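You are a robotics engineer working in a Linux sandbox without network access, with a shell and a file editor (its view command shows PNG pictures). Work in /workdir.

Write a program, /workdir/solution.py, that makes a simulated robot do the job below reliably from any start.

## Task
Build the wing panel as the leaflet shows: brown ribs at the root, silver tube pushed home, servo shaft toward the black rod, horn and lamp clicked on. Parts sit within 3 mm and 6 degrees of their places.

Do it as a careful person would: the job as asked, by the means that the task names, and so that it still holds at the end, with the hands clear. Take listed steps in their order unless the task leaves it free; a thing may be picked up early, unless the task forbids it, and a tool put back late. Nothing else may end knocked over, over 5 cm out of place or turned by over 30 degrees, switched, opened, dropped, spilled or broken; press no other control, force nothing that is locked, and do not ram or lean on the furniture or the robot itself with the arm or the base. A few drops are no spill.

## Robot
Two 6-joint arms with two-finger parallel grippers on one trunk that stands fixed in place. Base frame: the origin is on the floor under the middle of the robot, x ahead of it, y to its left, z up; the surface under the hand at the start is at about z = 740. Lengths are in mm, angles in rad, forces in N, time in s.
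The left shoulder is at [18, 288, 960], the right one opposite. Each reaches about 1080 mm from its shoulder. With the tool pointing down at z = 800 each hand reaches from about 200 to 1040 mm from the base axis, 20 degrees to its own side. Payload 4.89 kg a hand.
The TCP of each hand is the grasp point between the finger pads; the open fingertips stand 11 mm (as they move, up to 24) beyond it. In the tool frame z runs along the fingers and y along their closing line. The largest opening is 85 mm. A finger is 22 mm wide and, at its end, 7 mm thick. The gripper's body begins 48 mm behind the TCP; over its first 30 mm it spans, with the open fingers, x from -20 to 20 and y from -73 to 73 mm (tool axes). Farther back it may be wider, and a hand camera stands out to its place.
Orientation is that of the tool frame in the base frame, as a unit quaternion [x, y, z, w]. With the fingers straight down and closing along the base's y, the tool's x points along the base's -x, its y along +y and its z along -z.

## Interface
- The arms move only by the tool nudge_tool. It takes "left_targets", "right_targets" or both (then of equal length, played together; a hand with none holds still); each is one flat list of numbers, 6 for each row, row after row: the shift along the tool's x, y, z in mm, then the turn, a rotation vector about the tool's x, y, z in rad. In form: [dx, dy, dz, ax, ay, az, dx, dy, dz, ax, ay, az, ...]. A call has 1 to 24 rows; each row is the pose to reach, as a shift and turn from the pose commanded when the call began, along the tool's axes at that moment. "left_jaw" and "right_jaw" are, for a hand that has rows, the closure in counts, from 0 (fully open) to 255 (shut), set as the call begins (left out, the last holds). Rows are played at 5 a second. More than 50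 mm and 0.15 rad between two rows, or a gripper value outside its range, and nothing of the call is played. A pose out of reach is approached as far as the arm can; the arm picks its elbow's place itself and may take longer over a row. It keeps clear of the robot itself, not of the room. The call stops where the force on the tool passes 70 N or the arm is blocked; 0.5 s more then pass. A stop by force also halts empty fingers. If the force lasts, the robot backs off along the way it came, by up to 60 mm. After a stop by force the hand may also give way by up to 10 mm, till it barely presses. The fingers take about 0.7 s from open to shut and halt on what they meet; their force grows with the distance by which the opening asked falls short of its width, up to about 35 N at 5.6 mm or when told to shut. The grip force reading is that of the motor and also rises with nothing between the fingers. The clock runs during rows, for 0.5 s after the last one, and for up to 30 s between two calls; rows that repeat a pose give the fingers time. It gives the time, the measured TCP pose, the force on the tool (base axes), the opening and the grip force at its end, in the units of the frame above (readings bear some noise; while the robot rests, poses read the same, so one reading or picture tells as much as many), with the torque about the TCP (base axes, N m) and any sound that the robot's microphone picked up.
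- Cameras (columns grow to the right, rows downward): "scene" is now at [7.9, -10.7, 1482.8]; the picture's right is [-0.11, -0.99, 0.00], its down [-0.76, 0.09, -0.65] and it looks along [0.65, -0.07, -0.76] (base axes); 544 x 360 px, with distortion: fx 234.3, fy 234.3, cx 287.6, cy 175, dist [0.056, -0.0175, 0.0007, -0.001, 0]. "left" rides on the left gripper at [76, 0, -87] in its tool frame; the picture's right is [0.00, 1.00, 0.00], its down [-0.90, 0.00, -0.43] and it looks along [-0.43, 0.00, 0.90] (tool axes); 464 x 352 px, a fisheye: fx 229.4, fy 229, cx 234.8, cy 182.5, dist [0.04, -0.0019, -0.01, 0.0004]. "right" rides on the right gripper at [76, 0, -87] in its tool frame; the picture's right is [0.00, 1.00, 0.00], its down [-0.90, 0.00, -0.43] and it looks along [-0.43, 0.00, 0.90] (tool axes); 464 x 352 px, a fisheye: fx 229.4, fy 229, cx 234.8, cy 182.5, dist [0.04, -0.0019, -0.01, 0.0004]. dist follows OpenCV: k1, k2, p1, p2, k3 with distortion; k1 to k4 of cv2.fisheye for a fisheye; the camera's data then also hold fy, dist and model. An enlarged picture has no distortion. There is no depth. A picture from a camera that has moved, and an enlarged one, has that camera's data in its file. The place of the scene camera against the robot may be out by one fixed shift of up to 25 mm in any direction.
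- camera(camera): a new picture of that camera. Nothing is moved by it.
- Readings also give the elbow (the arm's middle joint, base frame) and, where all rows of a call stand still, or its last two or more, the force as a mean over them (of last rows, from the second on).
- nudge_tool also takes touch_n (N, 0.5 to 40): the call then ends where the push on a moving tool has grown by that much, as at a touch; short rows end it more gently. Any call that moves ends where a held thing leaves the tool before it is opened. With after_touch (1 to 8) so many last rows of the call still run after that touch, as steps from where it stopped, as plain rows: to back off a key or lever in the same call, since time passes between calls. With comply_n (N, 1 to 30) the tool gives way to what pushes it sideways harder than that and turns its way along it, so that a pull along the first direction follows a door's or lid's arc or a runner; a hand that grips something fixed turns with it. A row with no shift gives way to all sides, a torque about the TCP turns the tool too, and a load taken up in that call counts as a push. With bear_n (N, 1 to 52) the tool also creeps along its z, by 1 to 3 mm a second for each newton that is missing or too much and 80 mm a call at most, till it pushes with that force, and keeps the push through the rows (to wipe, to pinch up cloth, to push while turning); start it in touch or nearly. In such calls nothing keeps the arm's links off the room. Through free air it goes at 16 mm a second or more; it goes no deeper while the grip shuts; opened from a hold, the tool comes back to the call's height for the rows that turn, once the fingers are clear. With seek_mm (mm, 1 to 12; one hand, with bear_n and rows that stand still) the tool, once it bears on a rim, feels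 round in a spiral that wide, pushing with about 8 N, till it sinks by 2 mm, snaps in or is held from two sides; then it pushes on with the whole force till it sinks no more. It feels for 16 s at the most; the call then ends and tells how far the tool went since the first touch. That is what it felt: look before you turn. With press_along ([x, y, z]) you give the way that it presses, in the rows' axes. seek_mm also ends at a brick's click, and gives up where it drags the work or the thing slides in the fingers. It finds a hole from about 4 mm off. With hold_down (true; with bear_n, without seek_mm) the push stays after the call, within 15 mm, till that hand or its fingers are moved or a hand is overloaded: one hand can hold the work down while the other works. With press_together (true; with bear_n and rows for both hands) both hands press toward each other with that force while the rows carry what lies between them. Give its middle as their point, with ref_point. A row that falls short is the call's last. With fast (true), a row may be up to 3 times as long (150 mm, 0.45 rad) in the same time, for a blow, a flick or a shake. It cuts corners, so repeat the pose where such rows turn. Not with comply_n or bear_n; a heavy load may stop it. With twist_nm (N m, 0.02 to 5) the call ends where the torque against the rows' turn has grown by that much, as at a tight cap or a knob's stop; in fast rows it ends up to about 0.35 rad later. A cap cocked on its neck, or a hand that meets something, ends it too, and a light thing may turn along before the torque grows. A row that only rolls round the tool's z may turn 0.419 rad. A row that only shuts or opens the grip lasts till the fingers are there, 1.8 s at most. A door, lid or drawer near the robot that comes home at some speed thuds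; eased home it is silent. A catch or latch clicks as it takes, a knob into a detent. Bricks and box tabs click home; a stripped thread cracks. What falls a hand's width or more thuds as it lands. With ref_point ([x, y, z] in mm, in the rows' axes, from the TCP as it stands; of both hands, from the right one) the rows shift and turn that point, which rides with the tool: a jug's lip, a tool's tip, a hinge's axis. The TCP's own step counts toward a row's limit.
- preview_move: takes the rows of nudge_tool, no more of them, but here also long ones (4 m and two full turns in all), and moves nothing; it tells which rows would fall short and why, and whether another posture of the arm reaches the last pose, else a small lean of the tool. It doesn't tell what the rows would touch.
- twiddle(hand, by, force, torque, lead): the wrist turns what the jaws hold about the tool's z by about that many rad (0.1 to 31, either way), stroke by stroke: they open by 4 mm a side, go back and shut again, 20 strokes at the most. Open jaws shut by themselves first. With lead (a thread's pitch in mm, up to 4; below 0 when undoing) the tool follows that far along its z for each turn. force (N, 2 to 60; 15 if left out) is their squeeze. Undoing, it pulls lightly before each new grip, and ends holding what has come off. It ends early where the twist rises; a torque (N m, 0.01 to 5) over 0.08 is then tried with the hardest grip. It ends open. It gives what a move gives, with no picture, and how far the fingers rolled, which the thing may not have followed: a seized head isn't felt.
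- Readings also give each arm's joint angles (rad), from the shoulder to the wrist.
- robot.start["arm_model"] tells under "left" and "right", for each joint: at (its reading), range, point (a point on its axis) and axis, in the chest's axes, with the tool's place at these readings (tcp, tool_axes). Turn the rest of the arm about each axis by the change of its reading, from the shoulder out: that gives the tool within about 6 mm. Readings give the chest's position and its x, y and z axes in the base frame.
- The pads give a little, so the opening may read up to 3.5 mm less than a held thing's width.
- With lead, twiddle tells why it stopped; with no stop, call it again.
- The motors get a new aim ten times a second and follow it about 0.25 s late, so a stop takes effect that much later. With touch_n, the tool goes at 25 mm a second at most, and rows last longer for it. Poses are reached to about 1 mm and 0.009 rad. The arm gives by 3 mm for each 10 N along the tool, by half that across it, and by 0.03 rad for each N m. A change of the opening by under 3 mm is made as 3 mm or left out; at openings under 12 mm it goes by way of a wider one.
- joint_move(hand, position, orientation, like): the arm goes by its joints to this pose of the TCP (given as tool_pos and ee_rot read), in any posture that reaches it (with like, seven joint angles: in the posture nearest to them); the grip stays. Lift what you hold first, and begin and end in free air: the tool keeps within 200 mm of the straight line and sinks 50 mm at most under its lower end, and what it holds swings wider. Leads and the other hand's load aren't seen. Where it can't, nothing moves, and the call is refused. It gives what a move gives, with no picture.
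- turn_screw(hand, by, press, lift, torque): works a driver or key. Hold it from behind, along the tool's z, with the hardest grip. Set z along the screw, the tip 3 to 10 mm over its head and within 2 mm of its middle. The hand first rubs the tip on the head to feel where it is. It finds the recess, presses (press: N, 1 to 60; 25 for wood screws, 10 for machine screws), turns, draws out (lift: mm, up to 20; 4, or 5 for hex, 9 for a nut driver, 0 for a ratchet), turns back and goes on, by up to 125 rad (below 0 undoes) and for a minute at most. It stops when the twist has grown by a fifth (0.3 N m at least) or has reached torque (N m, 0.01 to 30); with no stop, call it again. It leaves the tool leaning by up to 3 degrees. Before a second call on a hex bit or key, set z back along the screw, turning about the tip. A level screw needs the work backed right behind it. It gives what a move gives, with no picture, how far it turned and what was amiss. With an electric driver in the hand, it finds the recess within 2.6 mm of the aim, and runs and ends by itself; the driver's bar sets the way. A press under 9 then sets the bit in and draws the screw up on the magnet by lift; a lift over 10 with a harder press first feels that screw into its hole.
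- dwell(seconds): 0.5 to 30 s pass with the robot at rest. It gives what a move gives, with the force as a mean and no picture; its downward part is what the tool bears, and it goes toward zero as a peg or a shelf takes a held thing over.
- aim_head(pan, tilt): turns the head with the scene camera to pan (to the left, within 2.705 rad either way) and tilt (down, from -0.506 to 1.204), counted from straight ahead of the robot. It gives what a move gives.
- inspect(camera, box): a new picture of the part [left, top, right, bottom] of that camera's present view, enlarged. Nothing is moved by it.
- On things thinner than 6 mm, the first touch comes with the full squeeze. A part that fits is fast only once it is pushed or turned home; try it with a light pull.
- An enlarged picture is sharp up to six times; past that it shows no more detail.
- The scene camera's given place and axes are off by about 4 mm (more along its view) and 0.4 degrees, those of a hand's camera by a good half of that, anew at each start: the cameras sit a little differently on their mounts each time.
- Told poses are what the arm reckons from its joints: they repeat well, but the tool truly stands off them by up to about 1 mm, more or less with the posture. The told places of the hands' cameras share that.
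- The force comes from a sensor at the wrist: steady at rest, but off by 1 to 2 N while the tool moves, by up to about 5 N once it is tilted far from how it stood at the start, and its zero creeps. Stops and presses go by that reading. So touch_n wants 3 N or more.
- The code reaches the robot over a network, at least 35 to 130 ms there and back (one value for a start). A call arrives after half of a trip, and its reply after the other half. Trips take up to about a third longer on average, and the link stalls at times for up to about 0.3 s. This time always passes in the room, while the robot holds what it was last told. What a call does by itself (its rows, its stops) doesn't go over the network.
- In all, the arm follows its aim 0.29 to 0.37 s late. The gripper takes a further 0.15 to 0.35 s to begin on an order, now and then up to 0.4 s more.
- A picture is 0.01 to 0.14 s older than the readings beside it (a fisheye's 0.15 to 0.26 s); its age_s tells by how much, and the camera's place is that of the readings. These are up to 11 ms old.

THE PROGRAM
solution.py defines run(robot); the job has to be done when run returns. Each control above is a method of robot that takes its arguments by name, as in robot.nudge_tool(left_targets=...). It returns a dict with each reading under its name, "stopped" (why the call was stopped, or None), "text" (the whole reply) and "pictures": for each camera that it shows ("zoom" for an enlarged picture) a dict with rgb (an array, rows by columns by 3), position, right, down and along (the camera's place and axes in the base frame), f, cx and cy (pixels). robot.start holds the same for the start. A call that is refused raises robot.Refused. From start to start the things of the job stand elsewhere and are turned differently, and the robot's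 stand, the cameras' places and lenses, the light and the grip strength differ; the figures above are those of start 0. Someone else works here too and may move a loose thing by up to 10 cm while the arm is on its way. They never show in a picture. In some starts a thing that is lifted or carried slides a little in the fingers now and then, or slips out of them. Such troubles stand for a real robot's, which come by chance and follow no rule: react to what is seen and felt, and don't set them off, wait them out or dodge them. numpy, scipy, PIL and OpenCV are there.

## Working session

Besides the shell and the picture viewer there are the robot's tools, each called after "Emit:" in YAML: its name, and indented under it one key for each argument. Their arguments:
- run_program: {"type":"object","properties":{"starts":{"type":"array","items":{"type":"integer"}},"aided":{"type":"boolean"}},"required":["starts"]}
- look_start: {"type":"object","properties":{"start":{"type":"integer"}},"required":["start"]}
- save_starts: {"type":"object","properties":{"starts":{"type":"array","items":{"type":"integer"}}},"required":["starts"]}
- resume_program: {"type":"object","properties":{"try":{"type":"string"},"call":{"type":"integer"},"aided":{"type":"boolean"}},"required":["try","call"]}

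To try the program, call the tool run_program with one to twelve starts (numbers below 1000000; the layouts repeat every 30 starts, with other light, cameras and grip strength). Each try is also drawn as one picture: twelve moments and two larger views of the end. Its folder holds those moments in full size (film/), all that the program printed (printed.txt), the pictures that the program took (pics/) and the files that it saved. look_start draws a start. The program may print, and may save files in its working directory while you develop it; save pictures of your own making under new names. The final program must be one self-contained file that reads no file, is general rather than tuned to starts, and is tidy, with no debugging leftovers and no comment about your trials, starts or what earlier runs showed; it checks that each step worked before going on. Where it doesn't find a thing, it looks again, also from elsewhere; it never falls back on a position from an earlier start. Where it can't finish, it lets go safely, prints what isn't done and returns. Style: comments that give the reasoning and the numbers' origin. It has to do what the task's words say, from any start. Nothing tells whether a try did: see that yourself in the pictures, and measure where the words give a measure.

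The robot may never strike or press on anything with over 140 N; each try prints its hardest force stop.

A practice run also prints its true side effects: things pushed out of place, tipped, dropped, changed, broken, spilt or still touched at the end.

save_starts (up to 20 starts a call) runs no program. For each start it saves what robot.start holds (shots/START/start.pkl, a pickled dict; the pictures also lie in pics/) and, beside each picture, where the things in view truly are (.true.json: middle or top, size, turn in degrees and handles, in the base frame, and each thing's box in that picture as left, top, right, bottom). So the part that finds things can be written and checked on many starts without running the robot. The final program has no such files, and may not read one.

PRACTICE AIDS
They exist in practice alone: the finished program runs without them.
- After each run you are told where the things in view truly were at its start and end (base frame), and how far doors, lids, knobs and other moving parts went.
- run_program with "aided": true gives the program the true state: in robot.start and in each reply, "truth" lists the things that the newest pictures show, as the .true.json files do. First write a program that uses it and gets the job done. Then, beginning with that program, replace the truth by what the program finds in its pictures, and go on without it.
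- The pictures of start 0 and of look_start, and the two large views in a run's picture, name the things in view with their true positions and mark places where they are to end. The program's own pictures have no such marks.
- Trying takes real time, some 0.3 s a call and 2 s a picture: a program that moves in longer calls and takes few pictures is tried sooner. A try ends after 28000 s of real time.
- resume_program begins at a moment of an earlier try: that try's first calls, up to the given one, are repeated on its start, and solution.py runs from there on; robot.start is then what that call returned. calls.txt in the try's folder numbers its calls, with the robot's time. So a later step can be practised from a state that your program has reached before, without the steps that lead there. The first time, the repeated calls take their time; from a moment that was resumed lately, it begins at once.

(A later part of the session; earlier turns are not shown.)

```bash
cd /workdir; cat dev/src/50_job.py
```

```text
# ------------------------------------------------------------------------------------------------- bench

WORK_AREA = ((-290, 320), (-800, 480))      # where the kit may lie, round the jig


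def around(shape, pose, margin):
    """The corners of a box round the posed shape, to aim a camera at."""
    return carry(pose, box(*zip(shape.low - margin, shape.high + margin)))


@dataclass(eq=False)
class Thing:
    shape: Shape
    pose: np.ndarray = None     # None while nobody knows where it is
    kind: Kind = None           # None for what is not a part of the wing
    placed: bool = False
    trace: np.ndarray = None    # where it was last, before it went missing
    berth: np.ndarray = None    # where it was last picked up; it may fall back just there
    snags: int = 0              # how often there was no way to take it
    unsure: bool = False        # whether it may have rolled or fallen over since its pose was seen

    def near(self, other, distance):
        return self.shape.gap(other.shape, inv(self.pose) @ other.pose, distance) < distance

    def lose(self, trace):
        self.pose, self.trace, self.unsure = None, trace, False


def clearance(shape, pose, things, enough):
    """The least room, up to enough, between a posed shape and the things."""
    for thing in things:
        enough = thing.shape.gap(shape, inv(thing.pose) @ pose, enough)
    return enough


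class Bench:
    """The robot's knowledge of what lies where on the table."""

    def __init__(self, robot):
        self.link = Link(robot)
        self.head = Head(self.link)
        self.arms = self.left, self.right = Arm(self.link, 'left'), Arm(self.link, 'right')
        self.jig = Thing(JIG, np.eye(4))
        self.things = [self.jig]
        self.overview = None    # the latest panorama
        self.failed_grips = []  # places of the TCP at which taking a part went wrong

    def partner(self, arm):
        return self.left if arm is self.right else self.right

    def others(self, *but):
        return [thing for thing in self.things if thing.pose is not None and thing not in but]

    def loose(self, *but):
        return [thing for thing in self.others(*but) if thing.kind and not thing.placed]

    def holders(self):
        return [thing for thing in self.things if thing.shape in HOLDERS]

    def blockers(self, *but):
        return [(thing.shape, thing.pose, 0.3) for thing in self.others(*but)]

    def matcher(self, thing, pictures):
        return Matcher(pictures, thing.shape, thing.kind.colour if thing.kind else 'brown', self.blockers(thing))

    def room(self, shape, pose, *but, enough=12.0):
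        """The least room between a posed shape and the table or anything on it."""
        return clearance(shape, pose, self.others(*but), min(enough, shape.bottom(pose)))

    def find_jig(self):
        """Finds the jig with the head and makes it the frame of all places."""
        for arm in self.arms:
            self.park(arm)
        for y in (0, 350, -350):
            self.head.aim((700, y, 0))
            region = ((400, 1000), (y - 450, y + 450))
            wide = self.head.look(box(*region, (0,)))
            for guess in sightings(wide, COMBS, 'blue', region, most=2, swing=0.5):
                pose = self.fit_jig(self.head.look(around(JIG, guess, 30)), guess, 30)
                if pose is not None:
                    for camera in (self.head, *self.arms):
                        camera.jig = camera.jig @ pose
                    self.head.aim((-20, -160, 0))
                    return
        raise Trouble('the jig was not found')

    @staticmethod
    def fit_jig(picture, guess, doubt):
        """The jig's pose in a picture that shows most of it, if it is within the doubt of the guess."""
        x, y, _ = carry(guess, COMBS.middle)
        region = ((x - doubt, x + doubt), (y - doubt, y + doubt))
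        combs, whole = Matcher([picture], COMBS, 'blue'), Matcher([picture], JIG, 'blue')
        for pose in sightings(picture, COMBS, 'blue', region, frame(yaw=yaw_of(guess)), 1, 0.08):
            pose = combs.search(pose, (15, 15, 25, 0, 0, 0.03))
            pose = whole.refine(pose, (FREE, FREE, FREE, 0.002, 0.002, FREE), reaches=(4, 2, 1, 1))
            if combs.support(pose) > SEEN:
                return pose
        return None

    def calibrate(self, arm):
        """Finds how the camera sits on the gripper and where this arm reckons the jig to be.

        Turning and leaning the hand between the views tells the two apart."""
        y = -170 + 100 * arm.side
        self.park(self.partner(arm))
        arm.move(frame(70, y, 250) @ DOWN, 20)
        pose = self.fit_jig(arm.look(around(JIG, np.eye(4), 40)), np.eye(4), 45)
        if pose is None:
            raise Trouble(f'the {arm.name} hand does not see the jig')
        arm.jig = arm.jig @ pose
        views = []
        for yaw, lean in ((-1.3, 0.1), (0, -0.35), (0, 0.3), (1.3, 0.1)):
            arm.move(arm.pulled_in(frame(20, y, 125, yaw) @ DOWN @ turn(y=lean) @ frame(x=-45)))
            picture = arm.look(box((-45, 125), (y - 85, y + 85), (BED,)))
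            combs, whole = Matcher([picture], COMBS, 'blue'), Matcher([picture], JIG, 'blue')
            pose = combs.search(np.eye(4), (9, 9, 6, 0, 0, 0.012))
            pose = whole.refine(pose, (5, 5, 5, 0.01, 0.01, 0.01), reaches=(2, 1, 0.5, 0.5))
            if combs.support(pose) > SEEN:
                views.append((picture, Edges(picture, JIG, pose, most=60).points, pose))
        if len(views) < 3:
            raise Trouble(f'the {arm.name} hand does not see the jig')

        def misfit(v):
            errors = [v / (20, 20, 20, 0.002, 0.002, 0.02, 3, 3, 3, 0.005, 0.005, 0.005)]
            for picture, points, pose in views:
                expected = picture.pose @ inv(twist(v[6:])) @ inv(picture.pose) @ twist(v[:6])
                error = (picture.pixels(points, expected) - picture.pixels(points, pose))
                errors.append((error / picture.scale(points)[:, None]).ravel() / 0.3)
            return np.concatenate(errors)

        solution = least_squares(misfit, np.zeros(12), x_scale=[1, 1, 1, 0.003, 0.003, 0.003] * 2).x
        arm.jig, arm.mount = arm.jig @ twist(solution[:6]), twist(solution[6:])

    def panorama(self):
        """The whole work area as the head sees it with both arms out of the way."""
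        for arm in self.arms:
            self.park(arm)
        self.overview = self.head.panorama(box(*WORK_AREA, (0,)))
        self.anchor(self.head, [self.overview])
        self.overview.keep_to_table()
        return self.overview

    def anchor(self, camera, pictures):
        """Takes the error of the camera's told pose out, by what the first picture shows of the jig."""
        middle = pictures[0].ground(np.array(pictures[0].rgb.shape[1::-1]) / 2, BED)[0].clip(JIG.low, JIG.high)
        matcher = Matcher(pictures[:1], JIG, 'blue', self.blockers(self.jig), frame(*middle))
        seen, pose = matcher.confirm(np.eye(4), (1, 1, 1, 1e-5, 1e-5, 0.004), (5, 5, 3, 0, 0, 0))
        if seen < 0.15:
            return
        camera.jig = camera.jig @ pose
        for picture in pictures:
            picture.pose = inv(pose) @ picture.pose
            picture.blockers = [(shape, inv(pose) @ where, margin) for shape, where, margin in picture.blockers]
        if camera in self.arms and camera.held:
            camera.held.pose = camera.load

    def survey(self):
        """Finds the leaflet, the rack and every part, each in what the ones before leave unexplained."""
        picture = self.panorama()

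        def add(shape, pose, kind=None):
            self.things.append(Thing(shape, pose, kind))
            if pose is not None:
                picture.cover(shape, pose)
            return self.things[-1]

        def best(shape, colour, height):
            fits = [Matcher([picture], shape, colour, self.blockers()).recognise(guess, 0.03)
                    for guess in sightings(picture, shape, colour, WORK_AREA, frame(z=height), 3)]
            fits = [(seen, pose) for seen, pose in fits if seen > 0.2 and self.room(shape, raised(pose, 1)) > -1]
            return max(fits, key=lambda fit: fit[0], default=(0, None))[1]

        picture.cover(JIG, np.eye(4))
        for foot in sightings(picture, LEAFLET_FOOT, 'paper', ((140, 420), (-500, 200)), most=1, swing=0.6):
            add(LEAFLET, Matcher([picture], LEAFLET, 'paper').search(foot, (25, 25, 0, 0, 0, 0.05)))
        rack = best(FULL_RACK, 'wood', 0)
        if rack is None:
            raise Trouble('the rack of ribs was not found')
        add(RACK, rack)
        paleness = [Matcher([picture], RIB, 'balsa').support(rack @ slot) for slot in RACK_SLOTS]
        for slot, rank in zip(RACK_SLOTS, np.argsort(np.argsort(paleness))):
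            add(RIB, rack @ slot, BROWN_RIB if rank < 3 else BALSA_RIB)
        for kinds, tray in (((SPRUCE_SPAR,) * 3, SPAR_TRAY), ((EDGE_STRIP, CARBON_ROD, SILVER_TUBE), LONG_TRAY)):
            parts = [add(kind.shape, best(kind.shape, kind.colour, kind.shelf), kind) for kind in kinds]
            if all(part.pose is not None for part in parts):
                # The tray lies under the middle of its parts; the trailing edge shows which way round.
                x, y, _ = np.mean([part.pose[:3, 3] for part in parts], axis=0)
                add(tray, frame(x, y, 0, yaw_of(parts[0].pose)))
        for kind in (WING_TIP, SERVO_MOUNT, RED_LAMP, SERVO_HORN, AILERON_SERVO):
            add(kind.shape, best(kind.shape, kind.colour, 0), kind)

    def centre_tray(self, part):
        """A part lies midway on its tray, so it tells where the tray's bars are, better than the survey did."""
        for tray in self.holders():
            x, y, z = (inv(tray.pose) @ part.pose)[:3, 3]
            if tray.shape is LONG_TRAY and abs(x) < 15 and abs(y) < 50 and abs(z - TRAY_HEIGHT) < 2:
                tray.pose = tray.pose @ frame(x)

    def refit(self, thing, pictures, spread):
        """Follows a thing that a mishap may have shifted by up to the spread; a holder takes its load along."""
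        load = [part for part in self.loose() if thing.shape in HOLDERS and thing.near(part, 2)]
        matcher = self.matcher(thing, pictures)
        _, pose = matcher.slide(thing.pose, spread)
        pose = matcher.rock(pose) if thing.shape is RIB else pose
        # The wider the search, the coarser its pictures and the better the best chance fit.
        if (matcher.support(pose) > max(0.25, matcher.support(thing.pose) + spread / 500)
                and thing.shape.apart(pose, thing.pose) > spread / 6):
            shift = pose @ inv(thing.pose)
            log('   refit', thing.kind and thing.kind.name, untwist(inv(thing.pose) @ pose) * DEG, round(matcher.support(thing.pose), 2), round(matcher.support(pose), 2)) if thing.shape.apart(pose, thing.pose) > 2.5 else 0  #DEV
            for moved in (thing, *load):
                moved.pose = shift @ moved.pose

    def spots(self, part):
        """Where to look for a missing part, in two rounds. First come the patches of its colour in the overview that
        nothing explains, the nearer to its trace and to its size the sooner, and the trace; then the whole table."""
        trace = np.zeros(3) if part.trace is None else carry(part.trace, part.shape.middle) * (1, 1, 0)
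        patches = cv2.morphologyEx((self.overview.evidence > 0.4).astype(np.uint8), cv2.MORPH_OPEN, np.ones((3, 3)))
        count, groups = cv2.connectedComponents(cv2.dilate(patches, np.ones((15, 15))))
        outline = norm(part.shape.skin[1], axis=1).sum() / 4
        found = []
        for group in range(1, count):
            pixels = np.argwhere((groups == group) & (patches > 0))[:, ::-1]
            spot = self.overview.ground(pixels.mean(0), 15)[0]
            share = len(pixels) / self.overview.scale(spot) ** 2 / outline
            if share > 0.08:
                found.append((abs(math.log(share)) + norm(spot - trace) / 150, spot))
        log('   spots', [(round(c, 1), s[:2].round()) for c, s in sorted(found, key=lambda patch: patch[0])[:6]])  #DEV
        sweep = product(*(np.linspace(low + 90, high - 90, round((high - low) / 200)) for low, high in WORK_AREA), (0,))
        return ([*(spot for _, spot in sorted(found, key=lambda patch: patch[0])[:3]), trace],
                sorted(map(np.array, sweep), key=lambda spot: norm(spot - trace)))

    def view(self, arm, tool, opening, points):
        """A picture of the points from that pose of the hand, or from the nearest that is in reach and clear."""
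        tool = arm.pulled_in(tool)
        while self.room(gripper(round(opening)), tool) < 8:
            tool = arm.pulled_in(raised(tool, 15))
        self.travel(arm, tool, opening)
        return arm.look(points)

    def examine(self, part, spot):
        """(support, pose) of a missing part near the spot, from the head's overview and two views of a hand."""
        colour, size = part.kind.colour, min(part.shape.radius, 110)
        arm = self.left if spot[1] > -300 else self.right
        pictures = [self.overview]
        for y in (-65, 65):
            # From here the spot lies midway between the fingers and the edge of the picture.
            pictures.append(self.view(arm, frame(spot[0] + 35, spot[1] + y, 95 + 0.8 * size) @ DOWN, 85,
                                      spot * (1, 1, 0) + box(*[(-size - 45, size + 45)] * 2, (0, 40))))
            if y < 0:
                self.anchor(arm, pictures[-1:])
            pictures[-1].keep_to_table()
        # What a falling part hits is jolted; where its model then stands off it, it would be taken for the part.
        for other in self.holders() + self.loose():
            if norm(carry(other.pose, other.shape.middle) - spot) < size + 30:
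                self.refit(other, pictures[1:], 8)
        for picture in pictures:
            picture.weigh(colour, self.blockers(part))
        hints = [part.berth] if part.berth is not None and norm(part.berth[:3, 3] - spot) < size + 30 else []
        seen, pose = self.matcher(part, pictures).discover(spot, part.kind.plain, hints)
        log('   discover', spot.round(), round(seen, 2), None if pose is None else (carry(pose, part.shape.middle), pose[:3, 0], pose[:3, 2]), 'call', self.link.robot.n)  #DEV
        show('discover', pictures, [(part.shape, np.eye(4) if pose is None else pose, self.blockers(part))], colour, spot, self.left.jig, part.kind, hints)  #DEV
        if part.shape is STRIP and seen > SEEN:
            pose = self.way_round(arm, part, pose)
        return seen, pose

    def way_round(self, arm, part, pose):
        """The trailing edge's pose with its thick side right, which shows only in a slanting view across it."""
        middle = carry(pose, STRIP.middle)
        tools = [frame(*middle + 70 * UP, yaw_of(pose) + side * math.pi / 2) @ DOWN @ frame(x=55) for side in (1, -1)]
        pictures = [self.view(arm, tool, 85, middle + box(*[(-50, 50)] * 2, (0,))) for tool in tools
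                    if arm.reaches(arm.pulled_in(tool))]
        matcher = self.matcher(part, pictures).about(frame(*STRIP.middle))
        pose = max((matcher.rock(pose @ WEDGE @ end @ inv(WEDGE)) for end in END_FOR_END), key=matcher.sharpness)
        log('   way round', round(matcher.sharpness(pose), 2), pose[:3, 0], pose[:3, 2], len(pictures))  #DEV
        show('round', pictures, [(STRIP, pose, self.blockers(part))])  #DEV
        lying = STRIP.settle(pose)
        return part.kind.plain(lying if STRIP.apart(pose, lying) < 2.5 else pose)

    def guesses(self, part):
        """Poses at which a missing part may be: a clear one at once, doubtful ones at the end of each round.

        Where the fingers have failed before, it may have been something else that was seen."""
        self.panorama()
        for holder in self.holders():
            self.refit(holder, [self.overview], 45)
        self.overview.weigh(part.kind.colour, self.blockers(part))
        for spots in self.spots(part):
            doubtful = []
            for spot in spots:
                seen, pose = self.examine(part, spot)
                seen -= seen and 0.07 * self.failures(carry(pose, part.shape.middle), 25)
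                if seen > 0.42:
                    yield pose
                elif seen > 0.25:
                    doubtful.append((seen, pose))
            yield from (pose for _, pose in sorted(doubtful, key=lambda fit: -fit[0]))

    def failures(self, point, radius):
        return sum(norm(point - failed) < radius for failed in self.failed_grips)

    def park(self, arm):
        goal = inv(arm.jig) @ arm.parking
        if norm((arm.tool - goal)[:3, 3]) > 30:
            arm.move(arm.pulled_in(raised(arm.tool, max(0, 130 - arm.tool[2, 3]))))
            arm.move(goal)

    def travel(self, arm, goal, opening=None, room=10.0):
        """Takes the hand, and what it holds, up, across and down to the goal, as low as keeps that room."""
        if not self.partner(arm).held:
            self.park(self.partner(arm))
        loads = [(gripper(round(max(arm.width, opening or 0))), np.eye(4))]
        loads += [(arm.held.shape, inv(arm.grip.tool))] if arm.held else []
        start = arm.tool

        def clear(legs):
            poses = [pose for a, b in zip(legs, legs[1:]) for pose in [a] + arm.path(a, b, 20)]
            return all(arm.posture(pose).spare > 0 and self.room(shape, pose @ offset, arm.held, enough=room) >= room
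                       for pose in poses for shape, offset in loads)

        for height, detour in product(range(80, 280, 15), (False, True)):
            ends = [arm.pulled_in(raised(pose, max(0, height - pose[2, 3]))) for pose in (start, goal)]
            # The detour keeps to the front of the table, where a long part can turn clear of the leaflet.
            legs = [ends[0], *(frame(min(0, -50 - pose[0, 3])) @ pose for pose in ends if detour), ends[1]]
            if clear(legs):
                break
        else:
            raise Trouble(f'there is no clear way for the {arm.name} arm')
        if norm(legs[0] - start) > 2:
            arm.move(legs[0])
        arm.resync()
        for before, pose in zip(legs, (*legs[1:], goal)):
            if norm(pose - before) > 0.01 or opening:
                arm.move(pose, opening)
```

```bash
cd /workdir; cat dev/src/55_plan.py
```

```text
# ---------------------------------------------------------------------------------------------- planning

STEEPEST = 0.97         # the greatest lean of the tool; beyond it the gripper's body comes down to the table
WAITING = 130           # mm by which a hand stands back from the other before a hand-over
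PLAYS = (10, 6, 3.5)    # mm by which the fingers open wider than a part: as a rule, and where it is cramped


@dataclass
class Hold:
    """An arm with its grip on a part."""
    arm: Arm
    grip: Grip
    pose: np.ndarray    # the part's, turned to the likeness that the grip refers to
    cost: float = 0.0
    play: float = PLAYS[0]

    @property
    def tool(self):
        return self.pose @ self.grip.tool

    @property
    def opening(self):
        return self.grip.width + self.play

    def backed(self, distance):
        return self.tool @ frame(z=-distance)


class Planner(Bench):
    """Works out how a part gets from where it lies to its target: at once, by way of the other hand, or by way of
    a better rest on the table."""

    def holds(self, part, pose, choices, arms, margin=0.4):
        """The ways in which one of the arms can come in, with that margin, and hold the part at that pose; the best
        first."""
        queue = []
        for likeness, grip in product(part.kind.likenesses, choices):
            tool = pose @ likeness @ grip.tool
            lean = slant(tool @ DOWN)
            # After three failures at one place, the part had better be moved before the next try.
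            if lean < STEEPEST and gripper(round(grip.width)).bottom(tool) > margin and self.failures(tool[:3, 3], 12) < 3:
                for rank, arm in enumerate(arms):
                    if arm.reaches(tool) and arm.reaches(raised(tool, 45)):
                        cost = grip.cost + 4 * lean + arm.strain(tool) + 0.5 * rank + 2 * self.failures(tool[:3, 3], 4)
                        queue.append((cost, len(queue), False, Hold(arm, grip, pose @ likeness, cost)))
        # The room round the fingers is slow to work out, so it is done only as a hold comes to the top.
        heapq.heapify(queue)
        while queue:
            cost, number, checked, hold = heapq.heappop(queue)
            if checked:
                yield hold
                continue
            for rank, hold.play in enumerate(PLAYS):
                room = self.finger_room(part, hold)
                if room > margin:
                    hold.cost = cost + 3 - room + 1.5 * rank
                    heapq.heappush(queue, (hold.cost, number, True, hold))
                    break

    def finger_room(self, part, hold):
        """The least room, up to 3 mm, round the gripper as it comes in and closes."""
        fingers = gripper(round(hold.opening))
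        room = min(gripper(round(hold.grip.width)).bottom(hold.tool),
                   self.room(FOREARM_END, frame(*hold.arm.posture(hold.tool).forearm), enough=3))
        room = clearance(bite(round(hold.opening)), hold.tool, self.loose(part), room)
        for tool in map(hold.backed, (0, 12, 30, 55)):
            if room > -1:
                room = part.shape.gap(fingers, inv(hold.pose) @ tool, room)
            if room > -1:
                room = self.room(fingers, tool, part, enough=room)
        return room

    def standoff(self, hold, least):
        """The tool's pose on its way in, at that distance or as much more as keeps it clear of all."""
        fingers = gripper(round(hold.opening))
        return next((tool for tool in map(hold.backed, range(least, 90, 5)) if self.room(fingers, tool) > 8),
                    hold.backed(max(least, 60)))

    def seating(self, part, take, target):
        """The hold with which the part, so taken, goes onto the target; or None.

        Once the part is held, it will do if the fingertips graze the jig, since a touch ends the way down."""
        margin = -0.9 if take.arm.held is part else 0.4
        return next(self.holds(part, target, [take.grip] * take.grip.fitting, [take.arm], margin), None)

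    def handover(self, part, take, seatings):
        """The hold in mid-air with which the other hand takes the part over, for one of its seatings; or None."""
        giver, taker = take.arm, self.partner(take.arm)
        for seating, likeness in product(seatings[taker], part.kind.likenesses):
            grip = replace(seating.grip, tool=likeness @ seating.grip.tool)
            tools = take.grip.tool, grip.tool
            # The wrists, 242 mm behind the TCPs, are bulky and need to be well apart.
            apart = carry(tools[0], (0, 0, -242)) - carry(tools[1], (0, 0, -242))
            hands = gripper(round(take.opening)), gripper(round(grip.width + PLAYS[0]))
            if norm(apart) < 280 or any(
                    hands[0].gap(hands[1], frame(z=first) @ inv(tools[0]) @ tools[1] @ frame(z=-second), 5) < 5
                    for first, second in ((0, 0), (0, 20), (0, 45), (20, 0), (45, 0))):
                continue
            # The tools meet in a V in front of the robot, each leaning to its own side.
            up = -unit(tools[0][:3, 2] + tools[1][:3, 2])
            leftward = unit(apart - up * (apart @ up)) * giver.side
            meeting = np.eye(4)
            meeting[:3, :3] = np.cross(leftward, up), leftward, up
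            meeting = meeting @ frame(*-np.mean([carry(tool, (0, 0, 20)) for tool in tools], axis=0))
            for height, yaw in product((90, 130, 190), (0, -0.3, 0.3, -0.6, 0.6, -0.8, 0.8)):
                pose = inv(taker.jig) @ frame(470, 0, TABLE + height, yaw) @ meeting
                if (all(arm.reaches(pose @ tool) and arm.reaches(pose @ tool @ frame(z=-WAITING))
                        and slant(pose @ tool @ DOWN) < 1.7
                        and self.room(hand, pose @ tool, part, enough=25) >= 25
                        and self.room(FOREARM_END, frame(*arm.posture(pose @ tool).forearm)) >= 12
                        for arm, tool, hand in zip((giver, taker), tools, hands))
                        and self.room(part.shape, pose, part, enough=30) >= 30):
                    return Hold(taker, grip, pose, seating.cost + abs(yaw))
        return None

    def seatings(self, part, target):
        return {arm: list(islice(self.holds(part, target, part.kind.fitting_grips, [arm]), 40)) for arm in self.arms}

    @staticmethod
    def releases(part, take, target=None):
        """The ways to let go of the part, so taken, the best first. With a target, it must end more upright."""
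        found, grip = [], take.grip
        steepest = math.inf if target is None else max(slant(take.pose) - 0.5, 0)
        for release in part.kind.releases:
            if release.rest <= steepest and -release.pose[2, :3] @ grip.tool[:3, 2] > math.cos(STEEPEST):
                # Where the gripper reaches below the part, that is let fall the last few mm.
                tool = release.pose @ grip.tool
                fall = max(0.0, 1.5 - gripper(round(grip.width)).bottom(tool))
                if fall < 11:
                    found.append(replace(release, pose=raised(release.pose, fall),
                                         cost=release.cost + grip.cost + 4 * slant(tool @ DOWN) + fall / 3))
        return sorted(found, key=lambda release: release.cost)

    def free_places(self, part, release, near, margin):
        """Poses of the part, let go so, with that margin of bare mat round it; those near the point first."""
        corners, margin = carry(release.pose, part.shape.corners), margin + release.topple * part.shape.radius
        footprint = box(*np.linspace(corners.min(0) - margin, corners.max(0) + margin, 7).T[:2], (0,))
        spots = box(*(range(low, high, 30) for low, high in WORK_AREA), (0,))
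        spots = spots[np.argsort(norm(spots - near, axis=1))]
        places = twist([(*spot, 0, 0, yaw) for spot in spots for yaw in ALL_ROUND[::3]])
        bare = sample(self.overview.layers('mat'), self.overview.pixels(footprint, places))[..., 3].min(1) > 0.3
        return places[bare] @ release.pose

    def stopover(self, part, take, target=None):
        """The hold with which the part, so taken, is let go on a free place; or None.

        If it stands upright there, it must be fit to go straight to the target."""
        here = carry(take.pose, part.shape.middle)
        near = (here if target is None else (here + target[:3, 3]) / 2) * (1, 1, 0)
        for release, margin in product(self.releases(part, take, target)[:4], (60, 20)):
            holds = (hold for pose in self.free_places(part, release, near, margin)
                     for hold in islice(self.holds(part, pose, [take.grip], [take.arm]), 1)
                     if clearance(part.shape, pose, self.others(part), margin) > 0.6 * margin)
            for hold in islice(holds, 40):
                rest = part.shape.settle(hold.pose)
                if target is None or release.rest or self.direct(part, rest, target, self.arms):
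                    return hold
        return None

    @staticmethod
    def best_take(takes, onward):
        """The take for which the worse of it and of the step that follows is best; or None."""
        best, least = None, FREE
        for take in takes:
            if take.cost >= least:
                break
            step = onward(take)
            if step and max(take.cost, step.cost) < least:
                best, least = take, max(take.cost, step.cost)
        return best

    def direct(self, part, pose, target, arms):
        return self.best_take(self.holds(part, pose, part.kind.fitting_grips, arms),
                              lambda take: self.seating(part, take, target))

    def choose_take(self, part, target, arms):
        """The best way for one of the arms to take the part on its way to the target, or aside if there is none;
        or None."""
        self.centre_tray(part)

        def best(onward):
            return self.best_take(self.holds(part, part.pose, part.kind.grips, arms), onward)

        take = None
        if target is not None:
            take = self.direct(part, part.pose, target, arms)
            if take is None and part.shape.radius > 50:
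                seatings = self.seatings(part, target)
                take = best(lambda take: self.handover(part, take, seatings))
            take = take or best(lambda take: next(iter(self.releases(part, take, target)), None))
        # Failing all else, any grip will do that gets the part out to a free place.
        return take or best(lambda take: next(iter(self.releases(part, take)), None))

    def obstacle(self, part, target):
        """A loose neighbour to set aside, which alone or with a second one keeps the fingers from the part; or None."""
        near = [other for other in self.loose(part) if part.near(other, 25)]
        for group in (*combinations(near, 1), *combinations(near, 2)):
            things, self.things = self.things, [thing for thing in self.things if thing not in group]
            take = self.choose_take(part, target, self.arms)
            self.things = things
            for other in group if take else ():
                if self.choose_take(other, None, self.arms):
                    return other
        return None

    def shoves(self, part, angle):
        """Ways for the shut fingers to shift the part in that direction, as (pose, whether they press on it).

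        They push from behind, or draw it along from above; but that would take a rack or tray along as well."""
        shape, start, ahead = part.shape, part.pose, frame(yaw=angle)
        points = carry(start, np.vstack([shape.skin[0], shape.points]))
        lifted = frame(z=fingertip(0))
        if abs(math.sin(angle - yaw_of(start))) < 0.1 or shape.radius < 50:
            reach = points @ ahead[:3, 0]
            x, y, z = points[reach < reach.min() + 1.5].mean(0)
            for offset, yaw in product((0, 4, -4, 6.5, -6.5), (0, math.pi)):
                yield frame(x, y, max(z - 1.5, 1.6)) @ ahead @ frame(-PAD - 3, offset, 0, yaw) @ lifted @ DOWN, False
        if shape.bottom(start) < 2 or not any(holder.near(part, 2) for holder in self.holders()):
            # Beside a wall, the fingertips cover the part with only one end of their width.
            for offset, share, yaw in product((0, 5, -5, 9, -9), (0, -0.25, 0.25, -0.5, 0.5), ALL_ROUND[::6]):
                if abs(offset) < 6 or abs(math.sin(yaw)) > 0.9:
                    x, y, _ = carry(start, shape.balance[0] + (share * shape.high[0], 0, 0))
                    top = points[norm(points[:, :2] - (x, y), axis=1) < 10, 2].max()
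                    yield frame(x, y, top, yaw_of(start)) @ frame(0, offset, 0, yaw) @ lifted @ DOWN, True

    def way_out(self, part):
        """For a part that the fingers can't get round: the arm, its shove, and the shortest way along the table to
        where they can; or None."""
        shape, start = part.shape, part.pose
        squeeze = min(0.0, self.room(shape, raised(start, 1), part)) - 0.7
        for distance, angle in product((8, 15, 30, 50, 80, 120, 170), yaw_of(start) + ALL_ROUND[::2]):
            steps = np.outer(np.linspace(0, distance, 2 + distance // 8)[1:], (math.cos(angle), math.sin(angle), 0))
            if any(self.room(shape, shifted(start, step + UP), part) < squeeze for step in steps):
                continue
            goal = shape.settle(shifted(start, steps[-1]))
            goal = goal if self.room(shape, raised(goal, 1), part) > 0 else shifted(start, steps[-1])
            if not any(take.cost < 7 for take in islice(self.holds(part, goal, part.kind.grips, self.arms), 1)):
                continue
            for (tool, presses), arm in product(self.shoves(part, angle), self.arms):
                poses = [shifted(tool, step) for step in (0 * UP, 15 * UP, 30 * UP, *steps, steps[-1] * (1 + 3 / distance))]
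                if not self.failures(tool[:3, 3], 4) and all(
                        arm.reaches(pose) and self.room(gripper(0), pose, part) > 1.2 for pose in poses):
                    return arm, tool, presses, steps[-1]
        return None
```

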